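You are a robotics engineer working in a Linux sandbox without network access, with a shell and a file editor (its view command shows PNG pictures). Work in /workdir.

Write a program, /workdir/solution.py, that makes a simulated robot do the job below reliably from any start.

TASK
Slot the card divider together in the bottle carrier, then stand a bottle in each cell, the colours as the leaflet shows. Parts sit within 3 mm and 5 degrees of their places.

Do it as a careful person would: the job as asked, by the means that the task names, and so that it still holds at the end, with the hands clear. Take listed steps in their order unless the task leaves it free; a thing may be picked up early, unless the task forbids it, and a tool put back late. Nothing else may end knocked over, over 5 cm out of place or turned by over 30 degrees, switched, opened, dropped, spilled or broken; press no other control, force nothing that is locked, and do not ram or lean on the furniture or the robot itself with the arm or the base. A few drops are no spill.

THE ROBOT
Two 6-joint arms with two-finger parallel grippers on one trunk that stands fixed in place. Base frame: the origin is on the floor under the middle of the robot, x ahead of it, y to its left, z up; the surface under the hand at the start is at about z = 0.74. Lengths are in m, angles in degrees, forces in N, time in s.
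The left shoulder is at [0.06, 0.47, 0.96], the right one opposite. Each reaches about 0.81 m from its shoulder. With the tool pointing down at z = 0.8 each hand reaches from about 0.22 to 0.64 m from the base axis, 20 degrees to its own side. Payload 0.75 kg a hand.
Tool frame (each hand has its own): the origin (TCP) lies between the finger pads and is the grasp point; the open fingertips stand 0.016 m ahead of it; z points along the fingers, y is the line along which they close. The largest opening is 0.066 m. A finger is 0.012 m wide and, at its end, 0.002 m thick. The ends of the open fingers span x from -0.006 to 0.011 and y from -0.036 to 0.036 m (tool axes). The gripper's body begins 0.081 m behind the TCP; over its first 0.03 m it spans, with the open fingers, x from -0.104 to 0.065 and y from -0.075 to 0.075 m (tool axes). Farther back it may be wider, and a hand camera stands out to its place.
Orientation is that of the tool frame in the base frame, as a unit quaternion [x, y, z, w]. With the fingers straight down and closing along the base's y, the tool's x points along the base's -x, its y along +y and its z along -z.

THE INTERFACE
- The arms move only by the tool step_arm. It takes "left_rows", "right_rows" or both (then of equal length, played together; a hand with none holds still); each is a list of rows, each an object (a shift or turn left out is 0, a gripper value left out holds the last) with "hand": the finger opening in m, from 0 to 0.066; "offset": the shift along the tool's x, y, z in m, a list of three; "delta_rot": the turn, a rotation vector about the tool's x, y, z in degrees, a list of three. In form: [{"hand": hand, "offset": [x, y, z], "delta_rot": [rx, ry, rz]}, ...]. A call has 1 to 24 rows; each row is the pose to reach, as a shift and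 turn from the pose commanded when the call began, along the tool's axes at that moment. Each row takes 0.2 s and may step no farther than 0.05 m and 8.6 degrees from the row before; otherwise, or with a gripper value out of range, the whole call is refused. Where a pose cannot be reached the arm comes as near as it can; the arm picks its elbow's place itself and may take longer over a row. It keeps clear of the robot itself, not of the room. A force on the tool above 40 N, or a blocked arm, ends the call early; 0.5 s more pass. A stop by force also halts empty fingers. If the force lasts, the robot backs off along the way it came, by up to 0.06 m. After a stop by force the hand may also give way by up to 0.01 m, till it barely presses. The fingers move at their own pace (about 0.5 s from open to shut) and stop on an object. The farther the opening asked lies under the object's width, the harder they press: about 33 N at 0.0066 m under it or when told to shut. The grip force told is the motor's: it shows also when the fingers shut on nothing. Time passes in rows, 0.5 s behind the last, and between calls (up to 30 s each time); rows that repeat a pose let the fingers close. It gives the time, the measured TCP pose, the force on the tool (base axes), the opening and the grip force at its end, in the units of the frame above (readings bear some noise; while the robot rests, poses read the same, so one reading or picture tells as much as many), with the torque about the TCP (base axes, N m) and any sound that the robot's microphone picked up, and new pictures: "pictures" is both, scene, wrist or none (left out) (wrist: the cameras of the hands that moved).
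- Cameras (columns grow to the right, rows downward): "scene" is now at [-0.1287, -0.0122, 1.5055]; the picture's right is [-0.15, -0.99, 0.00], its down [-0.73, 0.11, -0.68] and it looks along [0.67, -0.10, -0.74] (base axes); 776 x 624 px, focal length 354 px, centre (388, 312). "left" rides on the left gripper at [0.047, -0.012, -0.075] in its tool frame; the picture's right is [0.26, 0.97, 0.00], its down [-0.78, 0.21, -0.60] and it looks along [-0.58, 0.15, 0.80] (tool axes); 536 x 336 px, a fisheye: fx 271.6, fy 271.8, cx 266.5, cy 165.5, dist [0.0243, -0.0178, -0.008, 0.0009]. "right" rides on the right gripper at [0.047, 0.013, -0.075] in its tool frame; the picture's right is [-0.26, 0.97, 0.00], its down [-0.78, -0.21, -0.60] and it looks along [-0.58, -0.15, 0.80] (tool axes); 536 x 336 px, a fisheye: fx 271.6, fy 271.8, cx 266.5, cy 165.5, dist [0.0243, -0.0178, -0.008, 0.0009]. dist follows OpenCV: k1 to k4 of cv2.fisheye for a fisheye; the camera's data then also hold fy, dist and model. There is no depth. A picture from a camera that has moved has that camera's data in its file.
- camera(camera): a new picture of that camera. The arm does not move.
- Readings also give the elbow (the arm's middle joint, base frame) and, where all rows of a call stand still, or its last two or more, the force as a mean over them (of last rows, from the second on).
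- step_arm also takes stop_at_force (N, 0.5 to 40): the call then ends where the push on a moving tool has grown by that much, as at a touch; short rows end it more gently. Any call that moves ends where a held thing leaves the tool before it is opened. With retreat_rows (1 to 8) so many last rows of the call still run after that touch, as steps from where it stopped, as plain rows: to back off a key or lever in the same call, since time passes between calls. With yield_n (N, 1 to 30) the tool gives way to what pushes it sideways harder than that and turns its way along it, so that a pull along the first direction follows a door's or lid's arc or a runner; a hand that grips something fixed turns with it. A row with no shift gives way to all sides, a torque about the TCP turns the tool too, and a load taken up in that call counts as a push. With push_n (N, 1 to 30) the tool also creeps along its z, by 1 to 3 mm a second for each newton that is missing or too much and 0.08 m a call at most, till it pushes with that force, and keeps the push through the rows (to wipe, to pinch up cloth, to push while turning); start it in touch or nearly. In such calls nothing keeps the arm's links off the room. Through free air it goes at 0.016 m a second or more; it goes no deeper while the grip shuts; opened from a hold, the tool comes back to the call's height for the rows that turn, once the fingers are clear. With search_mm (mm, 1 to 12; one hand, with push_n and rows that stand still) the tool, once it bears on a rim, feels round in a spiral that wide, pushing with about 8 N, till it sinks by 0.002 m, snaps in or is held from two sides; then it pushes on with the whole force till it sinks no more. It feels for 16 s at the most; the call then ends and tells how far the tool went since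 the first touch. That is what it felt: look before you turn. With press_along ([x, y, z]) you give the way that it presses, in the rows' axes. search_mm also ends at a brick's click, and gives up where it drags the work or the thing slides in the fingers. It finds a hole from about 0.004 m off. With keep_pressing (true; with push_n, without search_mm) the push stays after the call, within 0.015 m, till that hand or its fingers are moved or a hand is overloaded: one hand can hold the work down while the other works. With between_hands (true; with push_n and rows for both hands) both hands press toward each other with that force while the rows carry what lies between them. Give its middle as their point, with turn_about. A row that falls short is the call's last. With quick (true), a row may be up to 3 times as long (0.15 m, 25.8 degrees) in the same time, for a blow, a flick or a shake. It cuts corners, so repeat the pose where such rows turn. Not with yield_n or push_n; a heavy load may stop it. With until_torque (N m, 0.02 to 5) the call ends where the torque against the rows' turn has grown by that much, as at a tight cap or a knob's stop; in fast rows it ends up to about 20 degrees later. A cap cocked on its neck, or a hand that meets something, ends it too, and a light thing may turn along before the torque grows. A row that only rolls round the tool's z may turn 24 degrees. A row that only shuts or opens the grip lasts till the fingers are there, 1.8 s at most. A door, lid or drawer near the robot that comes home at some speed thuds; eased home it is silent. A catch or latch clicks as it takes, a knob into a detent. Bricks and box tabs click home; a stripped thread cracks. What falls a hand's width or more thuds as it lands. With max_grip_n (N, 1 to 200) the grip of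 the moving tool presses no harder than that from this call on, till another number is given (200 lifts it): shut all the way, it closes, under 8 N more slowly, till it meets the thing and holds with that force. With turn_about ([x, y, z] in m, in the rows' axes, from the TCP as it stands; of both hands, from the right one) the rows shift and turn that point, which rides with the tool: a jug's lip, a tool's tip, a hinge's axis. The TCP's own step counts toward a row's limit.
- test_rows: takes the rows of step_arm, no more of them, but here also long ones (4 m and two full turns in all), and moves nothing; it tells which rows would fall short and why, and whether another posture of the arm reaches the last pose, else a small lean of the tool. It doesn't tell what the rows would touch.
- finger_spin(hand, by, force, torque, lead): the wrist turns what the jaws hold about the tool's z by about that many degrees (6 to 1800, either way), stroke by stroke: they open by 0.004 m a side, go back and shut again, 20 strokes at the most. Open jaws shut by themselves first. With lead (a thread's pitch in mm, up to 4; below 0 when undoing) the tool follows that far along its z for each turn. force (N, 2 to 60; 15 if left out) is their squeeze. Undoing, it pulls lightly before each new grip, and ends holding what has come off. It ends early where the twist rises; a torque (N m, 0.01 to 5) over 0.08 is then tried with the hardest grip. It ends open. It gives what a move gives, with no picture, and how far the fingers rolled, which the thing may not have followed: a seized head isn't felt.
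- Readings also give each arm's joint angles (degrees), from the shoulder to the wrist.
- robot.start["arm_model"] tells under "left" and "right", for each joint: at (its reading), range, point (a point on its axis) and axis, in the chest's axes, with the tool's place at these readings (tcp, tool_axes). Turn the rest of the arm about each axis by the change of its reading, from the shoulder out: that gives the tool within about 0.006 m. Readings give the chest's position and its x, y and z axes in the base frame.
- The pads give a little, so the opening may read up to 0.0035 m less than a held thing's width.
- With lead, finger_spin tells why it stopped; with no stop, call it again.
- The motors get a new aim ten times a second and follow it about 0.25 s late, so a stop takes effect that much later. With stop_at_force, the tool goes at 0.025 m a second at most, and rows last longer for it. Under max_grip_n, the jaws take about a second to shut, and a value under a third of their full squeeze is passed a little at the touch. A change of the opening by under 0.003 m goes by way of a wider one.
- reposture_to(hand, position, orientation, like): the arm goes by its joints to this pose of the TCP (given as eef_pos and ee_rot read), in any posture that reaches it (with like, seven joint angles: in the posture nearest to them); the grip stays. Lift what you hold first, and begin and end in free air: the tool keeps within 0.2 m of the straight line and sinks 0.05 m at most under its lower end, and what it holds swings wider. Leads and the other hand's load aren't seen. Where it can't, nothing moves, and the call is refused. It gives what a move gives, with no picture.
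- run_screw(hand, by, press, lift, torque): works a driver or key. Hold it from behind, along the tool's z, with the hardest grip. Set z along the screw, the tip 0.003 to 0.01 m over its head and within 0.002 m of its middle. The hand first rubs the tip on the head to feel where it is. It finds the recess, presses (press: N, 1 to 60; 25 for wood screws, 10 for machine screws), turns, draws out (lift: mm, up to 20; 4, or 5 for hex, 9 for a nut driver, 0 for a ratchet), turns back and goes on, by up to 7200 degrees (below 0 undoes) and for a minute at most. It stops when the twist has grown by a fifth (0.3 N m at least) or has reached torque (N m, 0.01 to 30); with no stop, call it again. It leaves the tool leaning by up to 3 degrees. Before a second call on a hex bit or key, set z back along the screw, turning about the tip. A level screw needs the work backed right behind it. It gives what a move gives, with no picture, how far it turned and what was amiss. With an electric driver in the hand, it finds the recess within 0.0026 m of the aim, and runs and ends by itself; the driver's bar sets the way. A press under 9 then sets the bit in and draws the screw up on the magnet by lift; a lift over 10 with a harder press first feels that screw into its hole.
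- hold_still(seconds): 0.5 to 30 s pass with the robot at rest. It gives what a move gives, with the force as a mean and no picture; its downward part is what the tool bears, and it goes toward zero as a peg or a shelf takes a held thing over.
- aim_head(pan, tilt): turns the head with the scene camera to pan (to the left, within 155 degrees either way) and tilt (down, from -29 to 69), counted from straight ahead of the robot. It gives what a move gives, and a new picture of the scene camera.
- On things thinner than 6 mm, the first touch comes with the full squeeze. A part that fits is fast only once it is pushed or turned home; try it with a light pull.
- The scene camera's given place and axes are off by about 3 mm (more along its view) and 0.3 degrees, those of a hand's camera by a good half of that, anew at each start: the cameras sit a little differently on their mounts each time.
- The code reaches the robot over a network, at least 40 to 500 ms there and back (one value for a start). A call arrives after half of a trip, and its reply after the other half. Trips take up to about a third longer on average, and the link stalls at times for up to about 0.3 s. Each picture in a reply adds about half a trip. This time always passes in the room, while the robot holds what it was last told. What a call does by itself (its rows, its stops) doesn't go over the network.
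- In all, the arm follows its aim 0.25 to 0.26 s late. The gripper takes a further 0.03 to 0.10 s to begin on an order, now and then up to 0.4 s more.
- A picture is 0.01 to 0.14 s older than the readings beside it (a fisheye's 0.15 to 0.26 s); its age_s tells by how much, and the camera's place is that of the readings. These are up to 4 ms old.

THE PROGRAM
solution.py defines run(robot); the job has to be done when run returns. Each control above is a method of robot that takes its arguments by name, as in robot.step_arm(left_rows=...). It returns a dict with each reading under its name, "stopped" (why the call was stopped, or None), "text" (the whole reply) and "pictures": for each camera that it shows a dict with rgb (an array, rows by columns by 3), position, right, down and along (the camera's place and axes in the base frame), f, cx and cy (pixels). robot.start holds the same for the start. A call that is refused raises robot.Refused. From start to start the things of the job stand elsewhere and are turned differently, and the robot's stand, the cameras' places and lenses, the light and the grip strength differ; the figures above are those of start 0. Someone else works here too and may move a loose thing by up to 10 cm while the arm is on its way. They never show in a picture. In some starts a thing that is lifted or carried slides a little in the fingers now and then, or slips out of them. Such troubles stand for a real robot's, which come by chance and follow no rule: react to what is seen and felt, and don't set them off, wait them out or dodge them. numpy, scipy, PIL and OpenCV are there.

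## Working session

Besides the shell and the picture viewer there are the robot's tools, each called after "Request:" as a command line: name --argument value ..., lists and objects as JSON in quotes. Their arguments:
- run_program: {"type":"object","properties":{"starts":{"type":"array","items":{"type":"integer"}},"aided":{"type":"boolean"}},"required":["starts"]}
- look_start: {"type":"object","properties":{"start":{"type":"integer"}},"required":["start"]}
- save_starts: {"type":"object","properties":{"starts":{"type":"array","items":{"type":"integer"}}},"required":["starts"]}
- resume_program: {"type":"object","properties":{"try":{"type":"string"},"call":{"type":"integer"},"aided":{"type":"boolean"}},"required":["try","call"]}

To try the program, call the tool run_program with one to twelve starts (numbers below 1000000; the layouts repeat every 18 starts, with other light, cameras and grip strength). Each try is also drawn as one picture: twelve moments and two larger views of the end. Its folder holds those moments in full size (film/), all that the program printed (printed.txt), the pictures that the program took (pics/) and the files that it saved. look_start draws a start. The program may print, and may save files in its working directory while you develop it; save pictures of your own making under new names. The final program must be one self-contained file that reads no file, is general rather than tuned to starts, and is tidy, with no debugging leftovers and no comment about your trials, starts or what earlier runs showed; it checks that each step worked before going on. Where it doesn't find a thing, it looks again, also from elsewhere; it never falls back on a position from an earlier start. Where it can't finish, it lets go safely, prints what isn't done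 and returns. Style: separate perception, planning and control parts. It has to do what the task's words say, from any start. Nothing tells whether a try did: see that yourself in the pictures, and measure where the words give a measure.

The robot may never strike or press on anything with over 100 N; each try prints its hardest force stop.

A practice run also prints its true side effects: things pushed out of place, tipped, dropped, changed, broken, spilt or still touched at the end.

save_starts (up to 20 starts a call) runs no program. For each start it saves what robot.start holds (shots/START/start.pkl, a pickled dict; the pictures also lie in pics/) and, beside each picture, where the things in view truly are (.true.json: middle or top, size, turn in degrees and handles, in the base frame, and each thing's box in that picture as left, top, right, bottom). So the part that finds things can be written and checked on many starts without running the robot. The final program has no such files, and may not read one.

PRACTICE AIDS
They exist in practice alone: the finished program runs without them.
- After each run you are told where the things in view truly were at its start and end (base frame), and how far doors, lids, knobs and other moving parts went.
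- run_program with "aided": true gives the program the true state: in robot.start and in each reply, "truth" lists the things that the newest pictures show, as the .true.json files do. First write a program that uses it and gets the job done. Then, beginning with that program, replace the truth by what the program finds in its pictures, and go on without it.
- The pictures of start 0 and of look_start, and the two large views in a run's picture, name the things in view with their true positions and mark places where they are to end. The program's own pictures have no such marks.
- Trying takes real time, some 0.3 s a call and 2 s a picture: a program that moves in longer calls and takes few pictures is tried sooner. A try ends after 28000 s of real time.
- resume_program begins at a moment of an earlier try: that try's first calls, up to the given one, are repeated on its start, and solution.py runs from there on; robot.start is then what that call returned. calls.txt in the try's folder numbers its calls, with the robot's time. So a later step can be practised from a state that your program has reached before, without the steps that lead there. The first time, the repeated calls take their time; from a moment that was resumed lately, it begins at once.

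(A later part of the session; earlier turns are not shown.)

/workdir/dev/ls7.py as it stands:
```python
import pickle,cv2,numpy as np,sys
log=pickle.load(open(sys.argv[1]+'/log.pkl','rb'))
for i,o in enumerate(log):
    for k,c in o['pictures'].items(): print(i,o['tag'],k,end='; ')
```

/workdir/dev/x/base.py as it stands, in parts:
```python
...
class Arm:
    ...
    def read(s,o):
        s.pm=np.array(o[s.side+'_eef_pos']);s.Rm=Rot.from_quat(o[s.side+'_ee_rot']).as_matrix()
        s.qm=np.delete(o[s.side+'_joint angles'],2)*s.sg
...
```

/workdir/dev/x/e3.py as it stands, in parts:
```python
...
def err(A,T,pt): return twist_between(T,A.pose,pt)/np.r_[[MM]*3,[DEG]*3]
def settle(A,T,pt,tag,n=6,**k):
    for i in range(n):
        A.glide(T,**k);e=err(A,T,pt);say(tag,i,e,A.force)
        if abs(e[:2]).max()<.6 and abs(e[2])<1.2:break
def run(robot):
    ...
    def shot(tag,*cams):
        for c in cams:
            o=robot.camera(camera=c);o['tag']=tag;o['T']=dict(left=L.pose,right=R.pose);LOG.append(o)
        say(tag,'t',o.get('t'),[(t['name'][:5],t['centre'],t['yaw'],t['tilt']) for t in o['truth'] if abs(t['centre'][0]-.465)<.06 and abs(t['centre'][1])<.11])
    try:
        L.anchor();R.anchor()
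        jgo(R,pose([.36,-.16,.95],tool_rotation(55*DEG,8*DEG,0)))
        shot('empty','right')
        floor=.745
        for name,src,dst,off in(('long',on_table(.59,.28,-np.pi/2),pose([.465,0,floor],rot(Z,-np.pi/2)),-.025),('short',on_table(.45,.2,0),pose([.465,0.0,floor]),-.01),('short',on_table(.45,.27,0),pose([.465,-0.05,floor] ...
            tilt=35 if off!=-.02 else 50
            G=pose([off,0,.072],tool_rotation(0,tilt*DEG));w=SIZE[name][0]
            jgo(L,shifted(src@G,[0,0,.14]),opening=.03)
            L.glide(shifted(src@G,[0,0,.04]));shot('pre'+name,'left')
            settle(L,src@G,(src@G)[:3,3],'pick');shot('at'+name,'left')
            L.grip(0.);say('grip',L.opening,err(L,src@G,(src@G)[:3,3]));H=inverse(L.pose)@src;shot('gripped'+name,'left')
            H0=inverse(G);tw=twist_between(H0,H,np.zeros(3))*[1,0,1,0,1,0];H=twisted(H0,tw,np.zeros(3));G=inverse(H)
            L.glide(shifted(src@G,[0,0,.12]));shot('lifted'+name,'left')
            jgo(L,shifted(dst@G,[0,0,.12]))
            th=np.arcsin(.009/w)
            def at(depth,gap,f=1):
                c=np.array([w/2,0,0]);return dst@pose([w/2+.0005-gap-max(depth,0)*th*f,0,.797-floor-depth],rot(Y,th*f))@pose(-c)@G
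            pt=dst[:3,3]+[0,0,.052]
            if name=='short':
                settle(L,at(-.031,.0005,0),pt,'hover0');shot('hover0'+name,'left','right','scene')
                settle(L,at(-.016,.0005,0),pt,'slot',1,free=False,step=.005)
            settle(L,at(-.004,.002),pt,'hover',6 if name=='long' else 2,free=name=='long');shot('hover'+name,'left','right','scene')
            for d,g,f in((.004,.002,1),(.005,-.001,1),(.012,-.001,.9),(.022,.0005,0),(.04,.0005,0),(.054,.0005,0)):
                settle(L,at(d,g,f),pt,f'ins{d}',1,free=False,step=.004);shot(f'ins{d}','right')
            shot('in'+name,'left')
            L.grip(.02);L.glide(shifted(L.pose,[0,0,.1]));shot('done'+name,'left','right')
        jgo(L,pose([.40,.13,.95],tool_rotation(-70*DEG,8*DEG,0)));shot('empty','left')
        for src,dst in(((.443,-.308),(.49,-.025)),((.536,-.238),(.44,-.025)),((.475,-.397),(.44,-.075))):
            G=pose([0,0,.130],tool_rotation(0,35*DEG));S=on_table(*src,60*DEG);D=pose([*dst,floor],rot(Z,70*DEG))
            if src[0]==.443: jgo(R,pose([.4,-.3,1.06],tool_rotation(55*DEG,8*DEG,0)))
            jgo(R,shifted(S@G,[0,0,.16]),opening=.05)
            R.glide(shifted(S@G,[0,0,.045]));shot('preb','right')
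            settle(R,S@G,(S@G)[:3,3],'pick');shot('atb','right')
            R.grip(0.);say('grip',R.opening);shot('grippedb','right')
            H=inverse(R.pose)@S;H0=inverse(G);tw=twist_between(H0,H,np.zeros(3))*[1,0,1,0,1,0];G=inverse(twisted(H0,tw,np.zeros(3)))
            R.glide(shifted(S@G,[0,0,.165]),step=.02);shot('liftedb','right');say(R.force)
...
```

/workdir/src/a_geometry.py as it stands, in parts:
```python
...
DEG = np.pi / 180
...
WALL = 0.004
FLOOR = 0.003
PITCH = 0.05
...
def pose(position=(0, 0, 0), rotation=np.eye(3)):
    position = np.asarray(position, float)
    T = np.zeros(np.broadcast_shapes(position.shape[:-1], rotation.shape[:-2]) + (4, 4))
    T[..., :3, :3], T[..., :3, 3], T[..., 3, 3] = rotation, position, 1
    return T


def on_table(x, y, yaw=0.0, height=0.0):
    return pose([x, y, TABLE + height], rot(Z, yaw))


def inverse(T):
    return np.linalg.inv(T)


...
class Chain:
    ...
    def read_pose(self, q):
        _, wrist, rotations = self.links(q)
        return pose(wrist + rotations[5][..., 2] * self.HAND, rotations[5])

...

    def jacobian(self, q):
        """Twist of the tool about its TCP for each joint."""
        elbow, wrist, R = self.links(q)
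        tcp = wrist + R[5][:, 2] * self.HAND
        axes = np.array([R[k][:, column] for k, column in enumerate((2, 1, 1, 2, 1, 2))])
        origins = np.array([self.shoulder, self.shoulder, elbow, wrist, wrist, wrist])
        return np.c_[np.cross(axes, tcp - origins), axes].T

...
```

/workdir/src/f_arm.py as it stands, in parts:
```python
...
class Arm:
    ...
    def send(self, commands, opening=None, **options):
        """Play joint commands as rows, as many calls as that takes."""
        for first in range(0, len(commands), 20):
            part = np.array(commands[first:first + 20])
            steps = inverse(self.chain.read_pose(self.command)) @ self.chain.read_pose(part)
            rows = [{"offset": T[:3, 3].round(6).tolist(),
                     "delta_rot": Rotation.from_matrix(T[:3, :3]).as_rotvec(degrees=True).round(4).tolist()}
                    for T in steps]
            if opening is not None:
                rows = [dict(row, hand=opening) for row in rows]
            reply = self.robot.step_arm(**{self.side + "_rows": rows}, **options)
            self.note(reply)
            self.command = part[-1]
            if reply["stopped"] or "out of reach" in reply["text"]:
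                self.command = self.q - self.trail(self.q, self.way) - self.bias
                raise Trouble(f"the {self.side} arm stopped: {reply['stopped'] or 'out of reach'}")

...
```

View /workdir/dev/a.png

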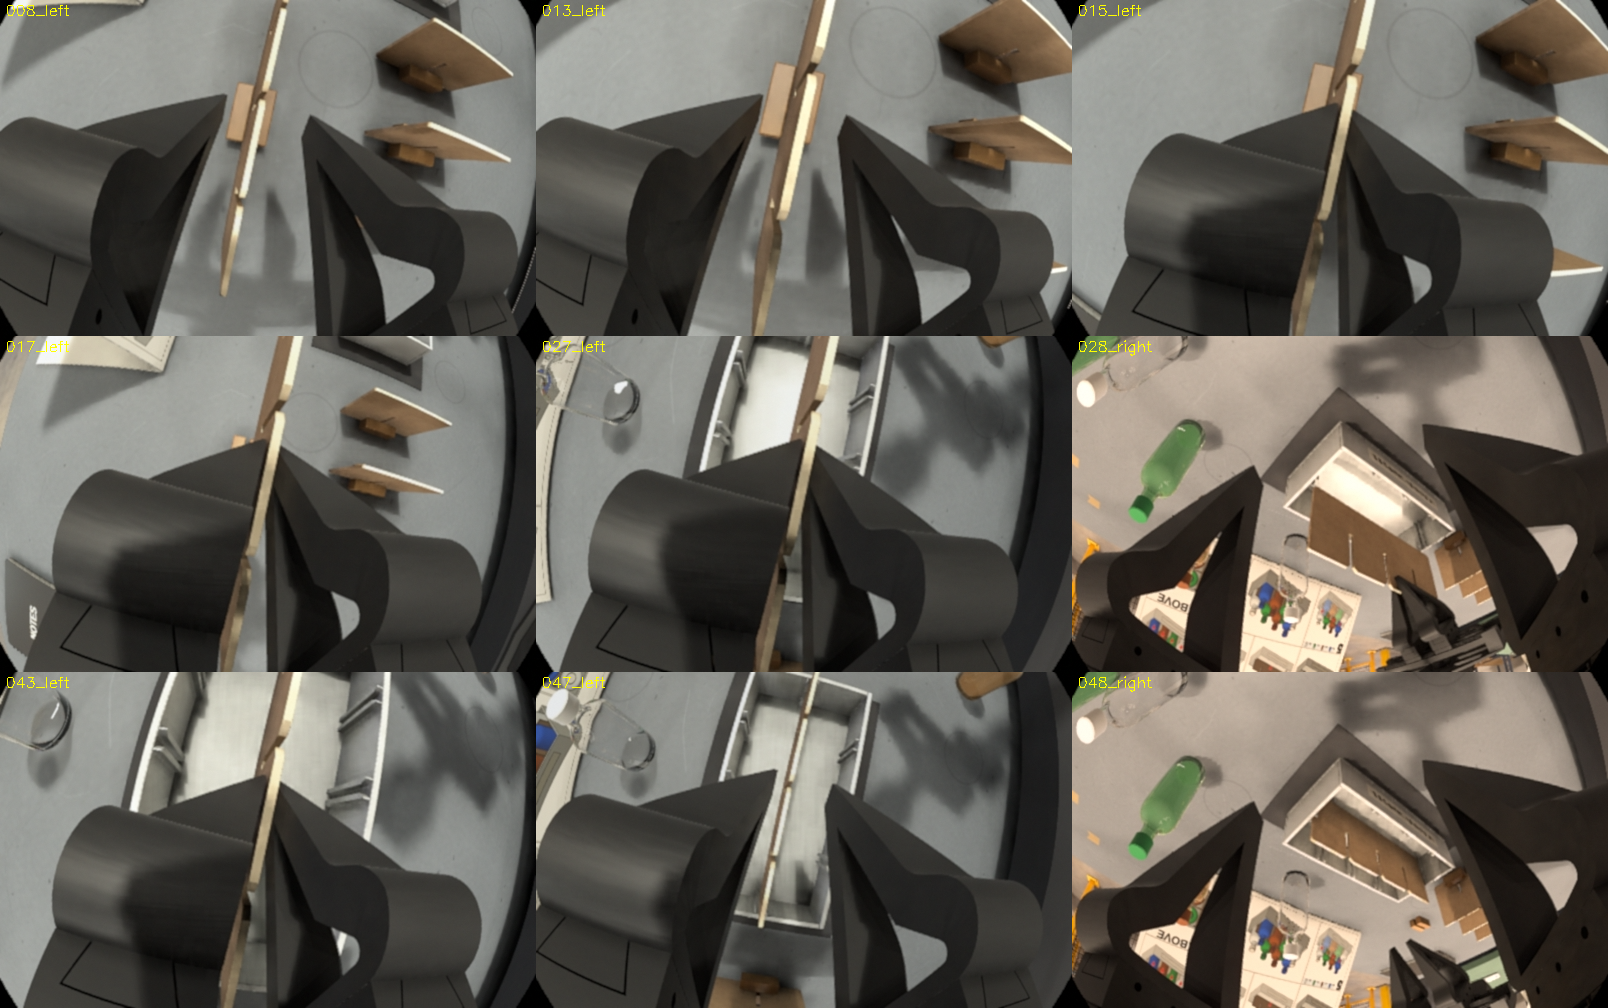

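View /workdir/dev/b.png

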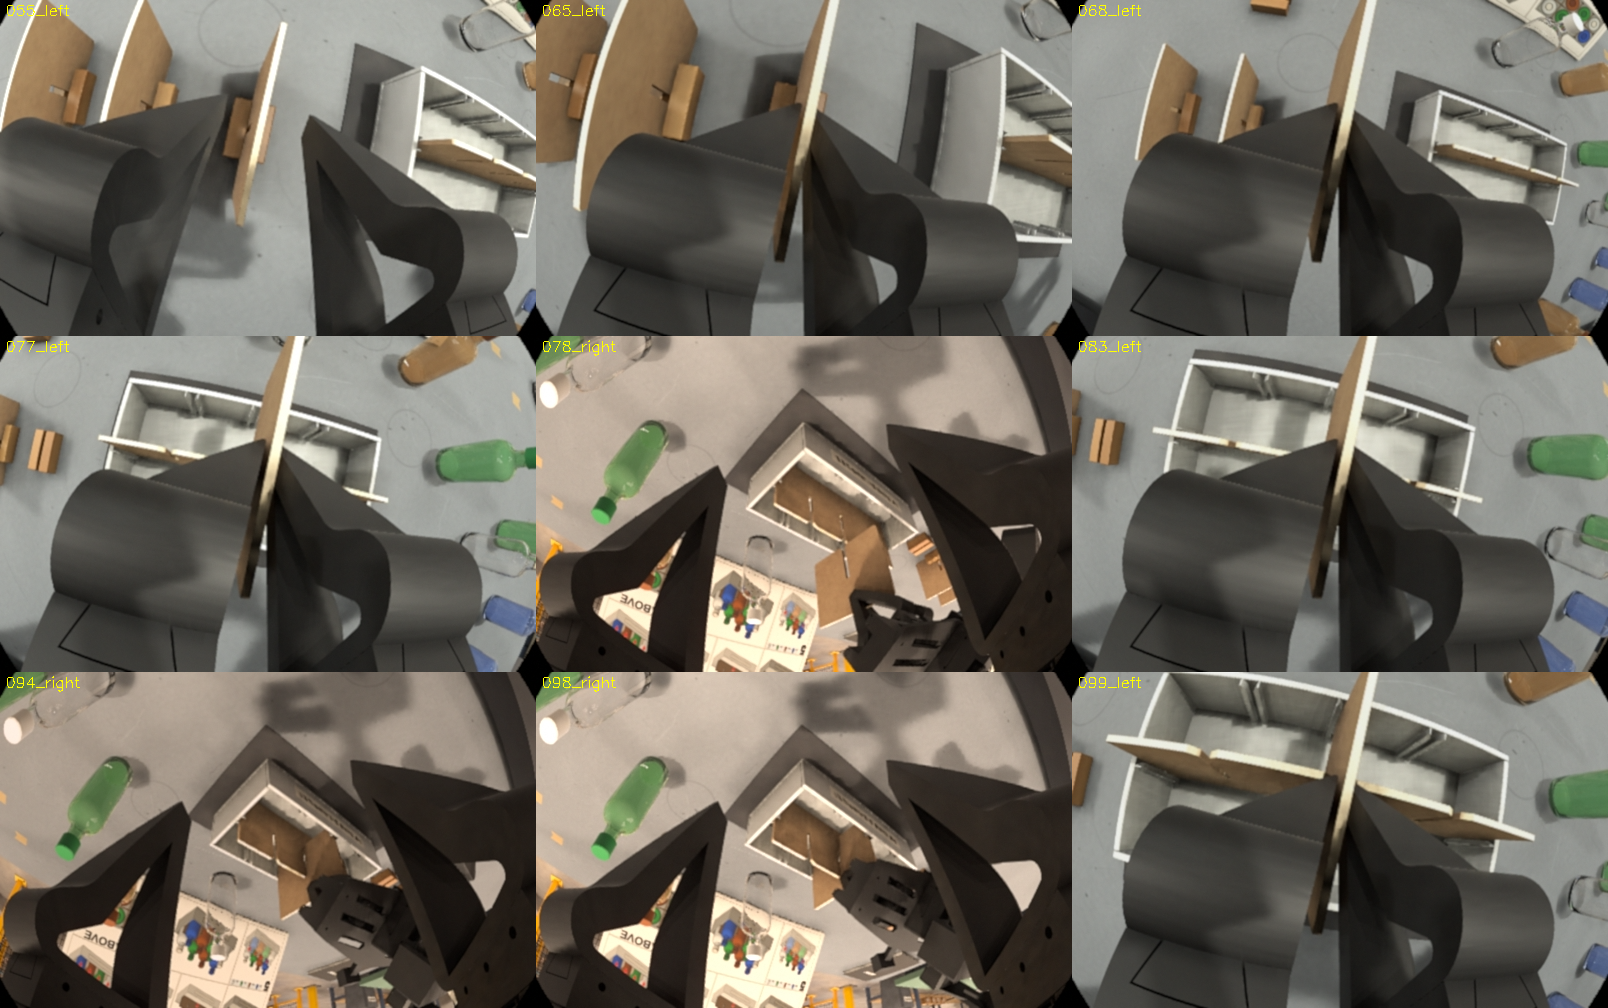

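```bash
cd /workdir && tail -5 runs/007_start0/calls.txt | cut -c1-600; tail -20 runs/007_start0/printed.txt | cut -c1-400; python3 -c "
import pickle
log=pickle.load(open('runs/003_start0/log.pkl','rb'))
o=log[8];print(o['text']);print([k for k in o]); print({k:v for k,v in list(o['pictures'].values())[0].items() if k!='rgb'})
log=pickle.load(open('runs/007_start0/log.pkl','rb'))
print(log[7]['truth'][:3]); print([t['name'] for t in log[7]['truth']])"
```

```text
84 85.2 s camera
85 86.9 s step_arm
86 87.1 s camera
87 87.3 s camera
88 88.4 s step_arm
  File "<frozen runpy>", line 88, in _run_code
  File "solution.py", line 352, in run
    L.grip(.02);L.glide(shifted(L.pose,[0,0,.1]));shot('done'+name,'left','right')
                ~~~~~~~^^^^^^^^^^^^^^^^^^^^^^^^^^
  File "solution.py", line 297, in glide
    self.follow(path, **options)
    ~~~~~~~~~~~^^^^^^^^^^^^^^^^^
  File "solution.py", line 286, in follow
    self.send(commands, opening, **options)
    ~~~~~~~~~^^^^^^^^^^^^^^^^^^^^^^^^^^^^^^
  File "solution.py", line 270, in send
    reply = self.robot.step_arm(**{self.side + "_rows": rows}, **options)
           ~~~~~~~~~~~~^^
Refused: row 1 steps farther than a row can; nothing moved
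t: 45.8
left_eef_pos: [0.4664, 0.0434, 0.9007]
left_ee_rot: [0.966, 0.004, 0.257, -0.001]
left_wrist_force: [-3.3, 4.6, -0.5]
left_mean force: [-3.1, 4.26, -0.07]
left_torque: [-0.02, -0.02, 0.01]
left_gripper_width: 0.0659
left_grasp_force: 0.1
left_joint angles: [54.3, 39.5, 0.0, 65.8, -28.1, 59.6, -114.1]
left_elbow: [0.2005, 0.2766, 1.1499]
right_eef_pos: [0.2492, -0.648, 1.0446]
right_ee_rot: [0.383, 0.924, 0.013, -0.003]
right_wrist_force: [0.1, -0.6, -1.1]
right_mean force: [0.75, 0.14, -0.06]
right_torque: [-0.01, -0.01, -0.03]
right_gripper_width: 0.0659
right_grasp_force: 0.0
right_joint angles: [-44.2, -18.1, 0.0, 111.8, 1.3, 87.2, 0.6]
right_elbow: [0.035, -0.4462, 1.266]
left joints allow a turn about the tool's z of: [60.0, -290.0]
chest position: [0.0002, 0.0001, 0.9601]
chest axes: [[1.0, 0.0, 0.0], [0.0, 1.0, 0.0], [0.0, 0.0, 1.0]]
head pan, tilt: [-8.8, 47.5]
['stopped', 'text', 't', 'left_eef_pos', 'left_ee_rot', 'left_wrist_force', 'left_mean force', 'left_torque', 'left_gripper_width', 'left_grasp_force', 'left_joint angles', 'left_elbow', 'right_eef_pos', 'right_ee_rot', 'right_wrist_force', 'right_mean force', 'right_torque', 'right_gripper_width', 'right_grasp_force', 'right_joint angles', 'right_elbow', "left joints allow a turn about the tool's z of", 'chest position', 'chest axes', 'head pan, tilt', 'pictures', 'cmd']
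{'position': array([0.47  , 0.0565, 0.9901]), 'right': array([ 0.231 , -0.9646,  0.1276]), 'down': array([-0.9678, -0.2141,  0.1329]), 'along': array([-0.1008, -0.1541, -0.9829]), 'f': 271.6, 'cx': 266.5, 'cy': 165.5, 'fy': 271.8, 'dist': array([ 0.0243, -0.0178, -0.008 ,  0.0009]), 'model': 'fisheye', 'age_s': 0.216}
[{'name': 'long divider strip', 'centre': [0.465, -0.001, 0.848], 'size': [0.196, 0.003, 0.082], 'yaw': -90.0, 'tilt': 3, 'foot_top_z': [0.803, 0.893]}, {'name': 'short divider strip', 'centre': [0.45, 0.2, 0.781], 'size': [0.096, 0.003, 0.082], 'yaw': 0.0, 'tilt': 0, 'foot_top_z': [0.74, 0.822]}, {'name': 'short divider strip', 'centre': [0.45, 0.27, 0.781], 'size': [0.096, 0.003, 0.082], 'yaw': 0.0, 'tilt': 0, 'foot_top_z': [0.74, 0.822]}]
['long divider strip', 'short divider strip', 'short divider strip', 'short divider strip', 'miniature bottle', 'miniature bottle', 'miniature bottle', 'miniature bottle', 'miniature bottle', 'miniature bottle', 'miniature bottle', 'miniature bottle', 'bottle carrier', 'leaflet']
```

```bash
cd /workdir && python3 - <<'E'
s=open('src/f_arm.py').read()
s=s.replace('''        for first in range(0, len(commands), 20):
            part = np.array(commands[first:first + 20])
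''','''        commands = self.chain.divide([self.command, *commands], 0.045, 8 * DEG)
        for first in range(0, len(commands), 24):
            part = commands[first:first + 24]
''')
open('src/f_arm.py','w').write(s)
s=open('src/a_geometry.py').read()
s=s.replace('''    def jacobian(self, q):''','''    def divide(self, stops, shift, turn):
        """Joint angles from the first stop (left out) through the others, no step moving the tool by more."""
        path = []
        for a, b in zip(stops, stops[1:]):
            steps, excess = 0, np.inf
            while excess > 1:
                steps = max(steps + 1, int(steps * min(excess, 100)))
                q = np.linspace(a, b, steps + 1)
                T = self.read_pose(q)
                D = inverse(T[:-1]) @ T[1:]
                excess = max(np.linalg.norm(D[:, :3, 3], axis=1).max() / shift, np.abs(b - a).max() / steps / 2 / turn,
                             Rotation.from_matrix(D[:, :3, :3]).magnitude().max() / turn)
            path.extend(q[1:])
        return np.array(path)

    def jacobian(self, q):''')
s=s.replace("FLOOR = 0.003","FLOOR = 0.004")
open('src/a_geometry.py','w').write(s)
s=open('dev/x/e3.py').read()
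s=s.replace("floor=.745","floor=.746")
s=s.replace("pose([.465,0.0,floor]),-.01),('short',on_table(.45,.27,0),pose([.465,-0.05,floor]),-.02)):","pose([.463,0.0,floor]),-.028),('short',on_table(.45,.27,0),pose([.463,-0.05,floor]),-.03),('short',on_table(.45,.34,0),pose([.463,0.05,floor]),-.028)):")
s=s.replace("tilt=35 if off!=-.02 else 50","tilt=35 if off!=-.03 else 50")
s=s.replace("(.054,.0005,0)","(.052,.0005,0)")
s=s.replace(";shot(f'ins{d}','right')",";(d in(.004,.052)) and shot(f'ins{d}','right')")
s=s.replace("def settle(A,T,pt,tag,n=6","def settle(A,T,pt,tag,n=3")
s=s.replace("((.475,-.397),(.44,-.075))):","((.475,-.397),(.44,-.075))):")
open('dev/x/e3.py','w').write(s)
E
cat src/a_geometry.py src/f_arm.py dev/x/e3.py > solution.py; python3 -c "
import json
for t in json.load(open('shots/0/pics/000_scene.true.json')): print(t)" | cut -c1-250 || ls shots/0/pics
```

```text
time_s
things
```

Request:
run_program --starts '[0]' --aided true

```text
start 0: the program ran to its end; ended at 260 s after 232 calls; force stops 0; side effects: none; picture: runs/008_start0/film.png
truly, at the start (base frame, m): long divider strip middle [0.59, 0.28, 0.781], turned -90.0 degrees; short divider strip middle [0.45, 0.2, 0.781], turned 0.0 degrees; short divider strip middle [0.45, 0.27, 0.781], turned 0.0 degrees; short divider strip middle [0.45, 0.34, 0.781], turned 0.0 degrees; miniature bottle middle [0.623, -0.017, 0.809], turned 0.0 degrees; miniature bottle middle [0.443, -0.308, 0.809], turned -84.0 degrees; miniature bottle middle [0.475, -0.397, 0.809], turned -82.0 degrees; miniature bottle middle [0.536, -0.238, 0.809], turned -70.0 degrees; miniature bottle middle [0.635, -0.168, 0.809], turned 117.0 degrees; miniature bottle middle [0.262, -0.214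, 0.809], turned 23.0 degrees; miniature bottle middle [0.356, -0.423, 0.809], turned -129.0 degrees; miniature bottle middle [0.292, -0.337, 0.809], turned 124.0 degrees; bottle carrier middle [0.465, 0.0, 0.769], turned -90.0 degrees
truly, at the end (base frame, m): long divider strip middle [0.469, -0.002, 0.787], turned -89.0 degrees; short divider strip middle [0.469, -0.002, 0.787], turned 1.0 degrees; short divider strip middle [0.464, -0.051, 0.825], turned 1.0 degrees; short divider strip middle [0.469, 0.048, 0.787], turned 1.0 degrees; miniature bottle middle [0.623, -0.017, 0.809], turned 0.0 degrees; miniature bottle middle [0.494, -0.025, 0.815], turned -74.0 degrees; miniature bottle middle [0.444, -0.076, 0.815], turned -72.0 degrees; miniature bottle middle [0.444, -0.027, 0.815], turned -60.0 degrees; miniature bottle middle [0.635, -0.168, 0.809], turned 117.0 degrees; miniature bottle middle [0.262, -0.214, 0.809], turned 23.0 degrees; miniature bottle middle [0.356, -0.423, 0.809], turned -129.0 degrees; miniature bottle middle [0.292, -0.337, 0.809], turned 124.0 degrees; bottle carrier middle [0.469, -0.002, 0.769], turned -89.0 degrees; leaflet middle [0.795, -0.004, 0.873], turned -89.0 degrees
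```

```bash
cd /workdir && grep -v "^pre\|^at\|^lifted\|^gripped\|^pick" runs/008_start0/trace.txt | sed -e "s/t None//" | awk 'NR>28' | cut -c1-260 | grep -v "^hover0s\|^hovers" | head -90; python3 dev/ls7.py runs/008_start0
```

```text
ins0.022 0 [ 0.35 -4.25 15.06 -0.54 -0.88 -0.29] [-3.4  0.2  7.6]
ins0.04 0 [-0.54 -0.78  0.44 -0.03 -0.24 -0.04] [-2.3  2.5  1.6]
ins0.052 0 [-0.68 -0.82  0.71  0.17 -0.13 -0.09] [-0.6  0.1  1.9]
ins0.052  [('long ', [0.466, 0.0, 0.787], -90.0, 0), ('short', [0.465, 0.0, 0.789], 0.0, 0), ('bottl', [0.466, -0.001, 0.769], -90.0, 0)]
inshort  [('long ', [0.466, 0.0, 0.787], -90.0, 0), ('short', [0.465, 0.0, 0.789], 0.0, 0), ('bottl', [0.466, -0.001, 0.769], -90.0, 0)]
doneshort  [('long ', [0.466, 0.0, 0.787], -90.0, 0), ('short', [0.466, 0.0, 0.787], 0.0, 0), ('bottl', [0.466, -0.001, 0.769], -90.0, 0)]
grip 0.0019 [-1.57 -3.67  0.06  0.04 -0.11 -0.89]
hover0 0 [-0.41 -0.35 -0.31 -0.14  0.2  -0.34] [-1.1  1.5  0.6]
slot 0 [ 0.12  1.16 -0.85  0.21  0.21  0.2 ] [0.7 0.7 0.6]
hover 0 [-0.14 -1.2   0.16  0.09  0.03  0.04] [-0.8  0.7  0.3]
hover 1 [-0.95 -0.65 -1.61  0.06  0.25 -0.01] [ 2.6 -6.6 -1.2]
ins0.004 0 [ 0.62 -0.36  0.81 -0.19 -0.14  0.28] [ 0.9 -0.2  0.8]
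ins0.004  [('long ', [0.465, 0.0, 0.787], -90.0, 0), ('short', [0.466, 0.0, 0.787], 0.0, 0), ('short', [0.47, -0.05, 0.843], 0.0, 4), ('bottl', [0.466, -0.001, 0.769], -90.0, 0)]
ins0.005 0 [-1.21 -1.65 -1.52 -0.04  0.13 -0.28] [-0.6 -0.2  0.6]
ins0.012 0 [-0.47 -2.42  4.98 -0.02 -0.3  -0.34] [-1.8 -0.3  5. ]
ins0.022 0 [ 0.62 -3.7  14.39 -0.08 -1.22  0.01] [-3.9  4.1  9.3]
ins0.04 0 [-1.89 -8.51 23.43 -0.35 -2.36 -0.65] [-5.5  2.2 13.2]
ins0.052 0 [-1.72 -9.67 34.65 -0.78 -2.78 -0.53] [-12.5  11.9  20.9]
ins0.052  [('long ', [0.468, -0.006, 0.787], -88.0, 2), ('short', [0.469, -0.005, 0.787], 2.0, 1), ('short', [0.467, -0.057, 0.828], 1.0, 10), ('bottl', [0.469, -0.005, 0.769], -88.0, 0)]
inshort  [('long ', [0.468, -0.006, 0.787], -88.0, 2), ('short', [0.469, -0.005, 0.787], 2.0, 1), ('short', [0.467, -0.057, 0.828], 1.0, 10), ('bottl', [0.469, -0.005, 0.769], -88.0, 0)]
doneshort  [('long ', [0.469, -0.005, 0.787], -88.0, 0), ('short', [0.469, -0.005, 0.787], 2.0, 0), ('short', [0.465, -0.054, 0.825], 2.0, 11), ('bottl', [0.469, -0.005, 0.769], -88.0, 0)]
grip 0.002 [-0.21 -1.72 -0.01  0.21  0.01 -0.43]
hover0 0 [ 0.24 -0.82  1.02 -0.23 -0.06 -0.41] [ 0.8 -1.5  1.4]
hover0 1 [-0.13  2.65 -0.49  0.33  0.1   0.13] [-2.   4.1  0. ]
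hover0 2 [ 1.08 -0.14  0.01 -0.32 -0.07  0.42] [-0.5  1.7  0.5]
slot 0 [-1.08 -1.52  0.18  0.22 -0.12 -0.36] [-0.5 -0.5  0.4]
hover 0 [-0.25 -0.57  0.31 -0.22 -0.07 -0.49] [-2.9  3.5  0.5]
ins0.004 0 [ 0.04 -0.47  0.46  0.05  0.12 -0.09] [-3.2  3.8  2.3]
ins0.004  [('long ', [0.469, -0.005, 0.787], -88.0, 2), ('short', [0.469, -0.005, 0.787], 2.0, 0), ('short', [0.465, -0.054, 0.825], 2.0, 11), ('short', [0.47, 0.05, 0.841], 0.0, 5), ('bottl', [0.469, -0.005, 0.769], -88.0, 0)]
ins0.005 0 [-1.49 -2.44  1.37 -0.07 -0.09 -0.  ] [-5.3  4.9  3.8]
ins0.012 0 [-0.23 -3.72  1.01 -0.58  0.13 -0.16] [ 0.4 -1.5  1.2]
ins0.022 0 [ 0.41 -5.39  3.79 -0.92 -0.26 -0.31] [ 1.2 -2.4  1.2]
ins0.04 0 [ 0.13 -4.66  3.6  -0.65 -0.36 -0.39] [ 1.1 -2.   2.1]
ins0.052 0 [-0.26 -3.57  2.6  -0.69 -0.29 -0.22] [-0.1 -1.   1.2]
ins0.052  [('long ', [0.469, -0.002, 0.787], -89.0, 0), ('short', [0.469, -0.002, 0.787], 0.0, 0), ('short', [0.464, -0.051, 0.825], 1.0, 12), ('short', [0.468, 0.048, 0.791], 0.0, 1), ('bottl', [0.469, -0.002, 0.769], -89.0, 0)]
inshort  [('long ', [0.469, -0.002, 0.787], -89.0, 0), ('short', [0.469, -0.002, 0.787], 0.0, 0), ('short', [0.464, -0.051, 0.825], 1.0, 12), ('short', [0.468, 0.048, 0.791], 0.0, 1), ('bottl', [0.469, -0.002, 0.769], -89.0, 0)]
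doneshort  [('long ', [0.469, -0.002, 0.787], -89.0, 0), ('short', [0.469, -0.002, 0.787], 0.0, 0), ('short', [0.464, -0.051, 0.825], 1.0, 12), ('short', [0.469, 0.048, 0.787], 1.0, 0), ('bottl', [0.469, -0.002, 0.769], -89.0, 0)]
empty  [('long ', [0.469, -0.002, 0.787], -89.0, 0), ('short', [0.469, -0.002, 0.787], 0.0, 0), ('short', [0.464, -0.051, 0.825], 1.0, 12), ('short', [0.469, 0.048, 0.787], 1.0, 0), ('bottl', [0.469, -0.002, 0.769], -89.0, 0)]
grip 0.0172
[ 0.4  0.6 -3.3]
hover 0 [-1.23 -1.   -0.05 -0.12  0.42 -0.15] [-0.4  0.3  0.6]
hover 1 [-0.25 -1.15 -1.3  -0.09  0.21 -0.17] [ 0.6  0.9 -0.1]
hover 2 [-0.7  -0.94 -1.43 -0.13  0.21 -0.02] [-1.8 -1.3 -1.2]
hoverb  [('long ', [0.469, -0.002, 0.787], -89.0, 0), ('short', [0.469, -0.002, 0.787], 0.0, 0), ('short', [0.464, -0.051, 0.825], 1.0, 12), ('short', [0.469, 0.048, 0.787], 1.0, 0), ('minia', [0.491, -0.025, 0.904], -74.0, 1), ('bottl', [0.469, -0.002, 0.769]
ins0.074 0 [ 1.22  0.68  1.97  0.22 -0.25 -0.08] [-0.2  0.   1.5]
ins0.074  [('long ', [0.469, -0.002, 0.787], -89.0, 0), ('short', [0.469, -0.002, 0.787], 1.0, 1), ('short', [0.464, -0.051, 0.825], 1.0, 12), ('short', [0.469, 0.048, 0.787], 1.0, 0), ('minia', [0.493, -0.024, 0.894], -74.0, 2), ('bottl', [0.469, -0.002, 0.76
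ins0.06 0 [ 1.58 -0.27 -0.29  0.06 -0.21 -0.3 ] [ 0.2 -0.5  0.8]
ins0.06  [('long ', [0.469, -0.002, 0.787], -89.0, 0), ('short', [0.469, -0.002, 0.787], 1.0, 2), ('short', [0.464, -0.051, 0.825], 1.0, 12), ('short', [0.469, 0.048, 0.787], 1.0, 1), ('minia', [0.493, -0.024, 0.878], -74.0, 1), ('bottl', [0.469, -0.002, 0.769
ins0.04 0 [ 0.47 -0.33 -2.58 -0.24  0.03 -0.05] [-1.7 -2.8 -0.3]
ins0.04  [('long ', [0.469, -0.002, 0.787], -89.0, 0), ('short', [0.469, -0.002, 0.787], 1.0, 1), ('short', [0.464, -0.051, 0.825], 1.0, 12), ('short', [0.469, 0.048, 0.787], 1.0, 0), ('minia', [0.492, -0.025, 0.854], -74.0, 1), ('bottl', [0.469, -0.002, 0.769
ins-0.001 0 [ 2.05 -0.09  0.65  0.06 -0.23 -0.07] [-0.2 -1.2  1.7]
ins-0.001  [('long ', [0.469, -0.002, 0.787], -89.0, 0), ('short', [0.469, -0.002, 0.787], 1.0, 0), ('short', [0.464, -0.051, 0.825], 1.0, 12), ('short', [0.469, 0.048, 0.787], 1.0, 0), ('minia', [0.493, -0.024, 0.817], -74.0, 1), ('bottl', [0.469, -0.002, 0.7
doneb  [('long ', [0.469, -0.002, 0.787], -89.0, 0), ('short', [0.469, -0.002, 0.787], 1.0, 0), ('short', [0.464, -0.051, 0.825], 1.0, 12), ('short', [0.469, 0.048, 0.787], 1.0, 0), ('minia', [0.494, -0.025, 0.815], -74.0, 0), ('bottl', [0.469, -0.002, 0.769],
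grip 0.0168
[ 1.6 -0.1 -1.7]
hover 0 [ 0.05 -0.28  0.51 -0.05  0.23 -0.34] [-0.3 -0.2  0.3]
hoverb  [('long ', [0.469, -0.002, 0.787], -89.0, 0), ('short', [0.469, -0.002, 0.787], 1.0, 0), ('short', [0.464, -0.051, 0.825], 1.0, 12), ('short', [0.469, 0.048, 0.787], 1.0, 0), ('minia', [0.494, -0.025, 0.815], -74.0, 0), ('minia', [0.442, -0.025, 0.904]
ins0.074 0 [-0.25 -0.45  1.27 -0.02  0.15  0.01] [1.2 1.4 0.4]
ins0.074  [('long ', [0.469, -0.002, 0.787], -89.0, 0), ('short', [0.469, -0.002, 0.787], 1.0, 0), ('short', [0.464, -0.051, 0.825], 1.0, 12), ('short', [0.469, 0.048, 0.787], 1.0, 0), ('minia', [0.494, -0.025, 0.815], -74.0, 0), ('minia', [0.442, -0.026, 0.89
ins0.06 0 [-0.07 -1.03 -0.99 -0.13  0.06 -0.02] [0.9 0.7 0.1]
ins0.06  [('long ', [0.469, -0.002, 0.787], -89.0, 0), ('short', [0.469, -0.002, 0.787], 1.0, 0), ('short', [0.464, -0.051, 0.825], 1.0, 12), ('short', [0.469, 0.048, 0.787], 1.0, 0), ('minia', [0.494, -0.025, 0.815], -74.0, 0), ('minia', [0.441, -0.026, 0.876
ins0.04 0 [-0.22 -0.8   0.02 -0.2   0.01 -0.18] [ 0.6 -0.7  0.2]
ins0.04  [('long ', [0.469, -0.002, 0.787], -89.0, 0), ('short', [0.469, -0.002, 0.787], 1.0, 0), ('short', [0.464, -0.051, 0.825], 1.0, 12), ('short', [0.469, 0.048, 0.787], 1.0, 0), ('minia', [0.494, -0.025, 0.815], -74.0, 0), ('minia', [0.441, -0.026, 0.856
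ins-0.001 0 [ 1.09 -1.41  0.14 -0.26 -0.3   0.05] [ 0.5 -0.5  0.6]
ins-0.001  [('long ', [0.469, -0.002, 0.787], -89.0, 0), ('short', [0.469, -0.002, 0.787], 1.0, 0), ('short', [0.464, -0.051, 0.825], 1.0, 12), ('short', [0.469, 0.048, 0.787], 1.0, 0), ('minia', [0.494, -0.025, 0.815], -74.0, 0), ('minia', [0.442, -0.027, 0.8
doneb  [('long ', [0.469, -0.002, 0.787], -89.0, 0), ('short', [0.469, -0.002, 0.787], 1.0, 0), ('short', [0.464, -0.051, 0.825], 1.0, 12), ('short', [0.469, 0.048, 0.787], 1.0, 0), ('minia', [0.494, -0.025, 0.815], -74.0, 0), ('minia', [0.444, -0.027, 0.815],
grip 0.0169
[ 0.5  0.4 -2.8]
hover 0 [-0.47 -1.35  0.5  -0.1   0.16 -0.24] [ 0.1 -0.9 -0.5]
hover 1 [ 0.81 -1.22  0.2  -0.07 -0.19  0.  ] [-0.3  0.3 -0.6]
hover 2 [ 0.24 -0.09  0.35  0.14 -0.04 -0.08] [-2.7 -1.9 -1. ]
hoverb  [('long ', [0.469, -0.002, 0.787], -89.0, 0), ('short', [0.469, -0.002, 0.787], 1.0, 0), ('short', [0.464, -0.051, 0.825], 1.0, 12), ('short', [0.469, 0.048, 0.787], 1.0, 0), ('minia', [0.494, -0.025, 0.815], -74.0, 0), ('minia', [0.441, -0.076, 0.905]
ins0.074 0 [-0.71 -0.05 -0.85  0.13  0.04  0.05] [1.7 0.5 0.3]
ins0.074  [('long ', [0.469, -0.002, 0.787], -89.0, 0), ('short', [0.469, -0.002, 0.787], 1.0, 0), ('short', [0.464, -0.051, 0.825], 1.0, 12), ('short', [0.469, 0.048, 0.787], 1.0, 0), ('minia', [0.494, -0.025, 0.815], -74.0, 0), ('minia', [0.443, -0.075, 0.89
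ins0.06 0 [ 0.54 -0.26 -0.55  0.1  -0.   -0.37] [0.3 0.3 0.7]
ins0.06  [('long ', [0.469, -0.002, 0.787], -89.0, 0), ('short', [0.469, -0.002, 0.787], 1.0, 0), ('short', [0.464, -0.051, 0.825], 1.0, 12), ('short', [0.469, 0.048, 0.787], 1.0, 0), ('minia', [0.494, -0.025, 0.815], -74.0, 0), ('minia', [0.444, -0.076, 0.877
ins0.04 0 [-0.14 -0.38 -0.37  0.12  0.07 -0.26] [0.2 0.2 0.9]
ins0.04  [('long ', [0.469, -0.002, 0.787], -89.0, 0), ('short', [0.469, -0.002, 0.787], 1.0, 0), ('short', [0.464, -0.051, 0.825], 1.0, 12), ('short', [0.469, 0.048, 0.787], 1.0, 0), ('minia', [0.494, -0.025, 0.815], -74.0, 0), ('minia', [0.444, -0.076, 0.857
ins-0.001 0 [-0.3   0.06 -0.    0.18  0.04 -0.2 ] [0.  0.8 0.6]
ins-0.001  [('long ', [0.469, -0.002, 0.787], -89.0, 0), ('short', [0.469, -0.002, 0.787], 1.0, 0), ('short', [0.464, -0.051, 0.825], 1.0, 12), ('short', [0.469, 0.048, 0.787], 1.0, 0), ('minia', [0.494, -0.025, 0.815], -74.0, 0), ('minia', [0.443, -0.076, 0.8
doneb  [('long ', [0.469, -0.002, 0.787], -89.0, 0), ('short', [0.469, -0.002, 0.787], 1.0, 0), ('short', [0.464, -0.051, 0.825], 1.0, 12), ('short', [0.469, 0.048, 0.787], 1.0, 0), ('minia', [0.494, -0.025, 0.815], -74.0, 0), ('minia', [0.444, -0.076, 0.815],
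0 empty right; 1 prelong left; 2 atlong left; 3 grippedlong left; 4 liftedlong left; 5 hoverlong left; 6 hoverlong right; 7 hoverlong scene; 8 ins0.004 right; 9 ins0.052 right; 10 inlong left; 11 donelong left; 12 donelong right; 13 preshort left; 14 atshort left; 15 grippedshort left; 16 liftedshort left; 17 hover0short left; 18 hover0short right; 19 hover0short scene; 20 hovershort left; 21 hovershort right; 22 hovershort scene; 23 ins0.004 right; 24 ins0.052 right; 25 inshort left; 26 doneshort left; 27 doneshort right; 28 preshort left; 29 atshort left; 30 grippedshort left; 31 liftedshort left; 32 hover0short left; 33 hover0short right; 34 hover0short scene; 35 hovershort left; 36 hovershort right; 37 hovershort scene; 38 ins0.004 right; 39 ins0.052 right; 40 inshort left; 41 doneshort left; 42 doneshort right; 43 preshort left; 44 atshort left; 45 grippedshort left; 46 liftedshort left; 47 hover0short left; 48 hover0short right; 49 hover0short scene; 50 hovershort left; 51 hovershort right; 52 hovershort scene; 53 ins0.004 right; 54 ins0.052 right; 55 inshort left; 56 doneshort left; 57 doneshort right; 58 empty left; 59 preb right; 60 atb right; 61 grippedb right; 62 liftedb right; 63 hoverb left; 64 hoverb right; 65 hoverb scene; 66 ins0.074 left; 67 ins0.06 left; 68 ins0.04 left; 69 ins-0.001 left; 70 doneb left; 71 doneb right; 72 preb right; 73 atb right; 74 grippedb right; 75 liftedb right; 76 hoverb left; 77 hoverb right; 78 hoverb scene; 79 ins0.074 left; 80 ins0.06 left; 81 ins0.04 left; 82 ins-0.001 left; 83 doneb left; 84 doneb right; 85 preb right; 86 atb right; 87 grippedb right; 88 liftedb right; 89 hoverb left; 90 hoverb right; 91 hoverb scene; 92 ins0.074 left; 93 ins0.06 left; 94 ins0.04 left; 95 ins-0.001 left; 96 doneb left; 97 doneb right; 
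```

View /workdir/runs/008_start0/film.png

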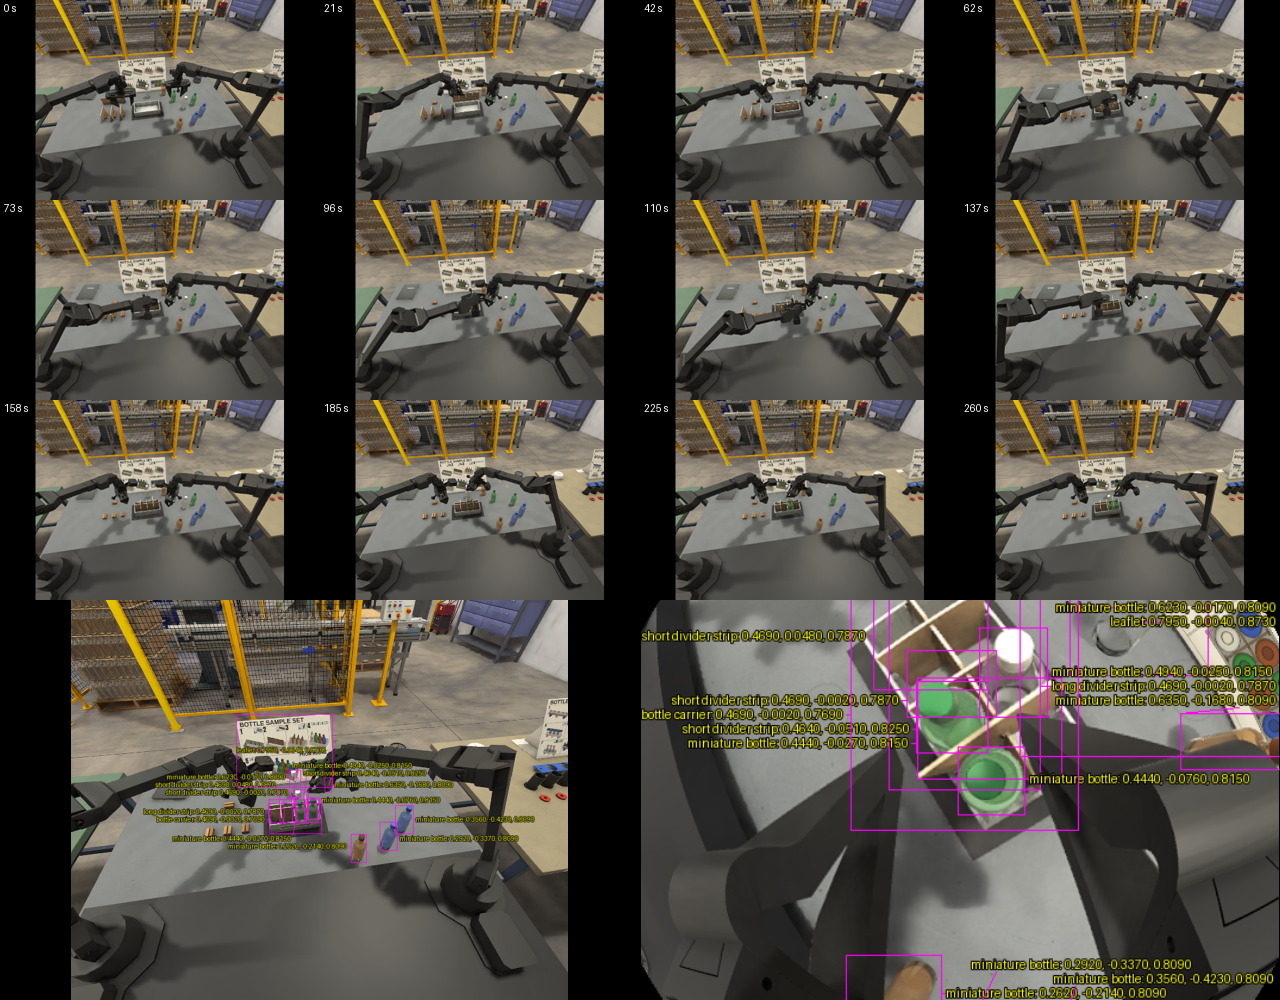

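```bash
cd /workdir && cat > dev/lt.py <<'E'
import pickle,cv2,numpy as np,sys
# lt.py run out scale cols idx[:crop]...
log=pickle.load(open(sys.argv[1]+'/log.pkl','rb'));sc=float(sys.argv[3]);cols=int(sys.argv[4]);ims=[]
for a in sys.argv[5:]:
    i,*c=a.split(':');o=log[int(i)];im=list(o['pictures'].values())[0]['rgb'][...,::-1]
    if c: c=list(map(int,c[0].split(',')));im=im[c[1]:c[3],c[0]:c[2]]
    im=cv2.resize(im,None,fx=sc,fy=sc,interpolation=cv2.INTER_CUBIC);cv2.putText(im,i+' '+o.get('tag',''),(5,15),0,.5,(0,255,255));ims.append(im)
h=max(i.shape[0] for i in ims);w=max(i.shape[1] for i in ims)
ims=[cv2.copyMakeBorder(i,0,h-i.shape[0],0,w-i.shape[1],0) for i in ims]
while len(ims)%cols: ims.append(np.zeros_like(ims[0]))
cv2.imwrite(sys.argv[2],np.vstack([np.hstack(ims[i:i+cols]) for i in range(0,len(ims),cols)]))
E
python3 dev/lt.py runs/008_start0 dev/a.png 1 3 58 59 60 61 62 63 64 72 74 76 77 84; grep -A12 "^hover0short" runs/008_start0/trace.txt | head -12 | cut -c1-200
```

```text
hover0short t None [('long ', [0.465, 0.0, 0.787], -90.0, 0), ('short', [0.467, 0.0, 0.872], 0.0, 1), ('bottl', [0.465, -0.001, 0.769], -90.0, 0)]
slot 0 [ 1.01 -0.27  1.73 -0.09 -0.22  0.26] [ 0.9 -0.6  1.5]
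hover 0 [ 1.41  0.4   2.25  0.07 -0.18 -0.07] [-3.3  4.5  0.3]
hover 1 [0.39 0.65 0.3  0.09 0.14 0.02] [-1.3  2.8  1.5]
hovershort t None [('long ', [0.466, 0.0, 0.787], -90.0, 1), ('short', [0.469, 0.001, 0.849], 0.0, 5), ('bottl', [0.465, -0.001, 0.769], -90.0, 0)]
ins0.004 0 [0.69 0.11 0.93 0.08 0.19 0.08] [ 0.3 -0.7  1.6]
ins0.004 t None [('long ', [0.465, 0.0, 0.787], -90.0, 0), ('short', [0.469, 0.001, 0.841], 0.0, 5), ('bottl', [0.465, -0.001, 0.769], -90.0, 0)]
ins0.005 0 [-1.31  0.29 -0.7   0.17  0.    0.11] [-2.7  2.7  1.7]
ins0.012 0 [-0.68 -1.78  5.69 -0.02 -0.25  0.11] [-3.1  2.1  6.1]
ins0.022 0 [ 0.35 -4.25 15.06 -0.54 -0.88 -0.29] [-3.4  0.2  7.6]
ins0.04 0 [-0.54 -0.78  0.44 -0.03 -0.24 -0.04] [-2.3  2.5  1.6]
ins0.052 0 [-0.68 -0.82  0.71  0.17 -0.13 -0.09] [-0.6  0.1  1.9]
```

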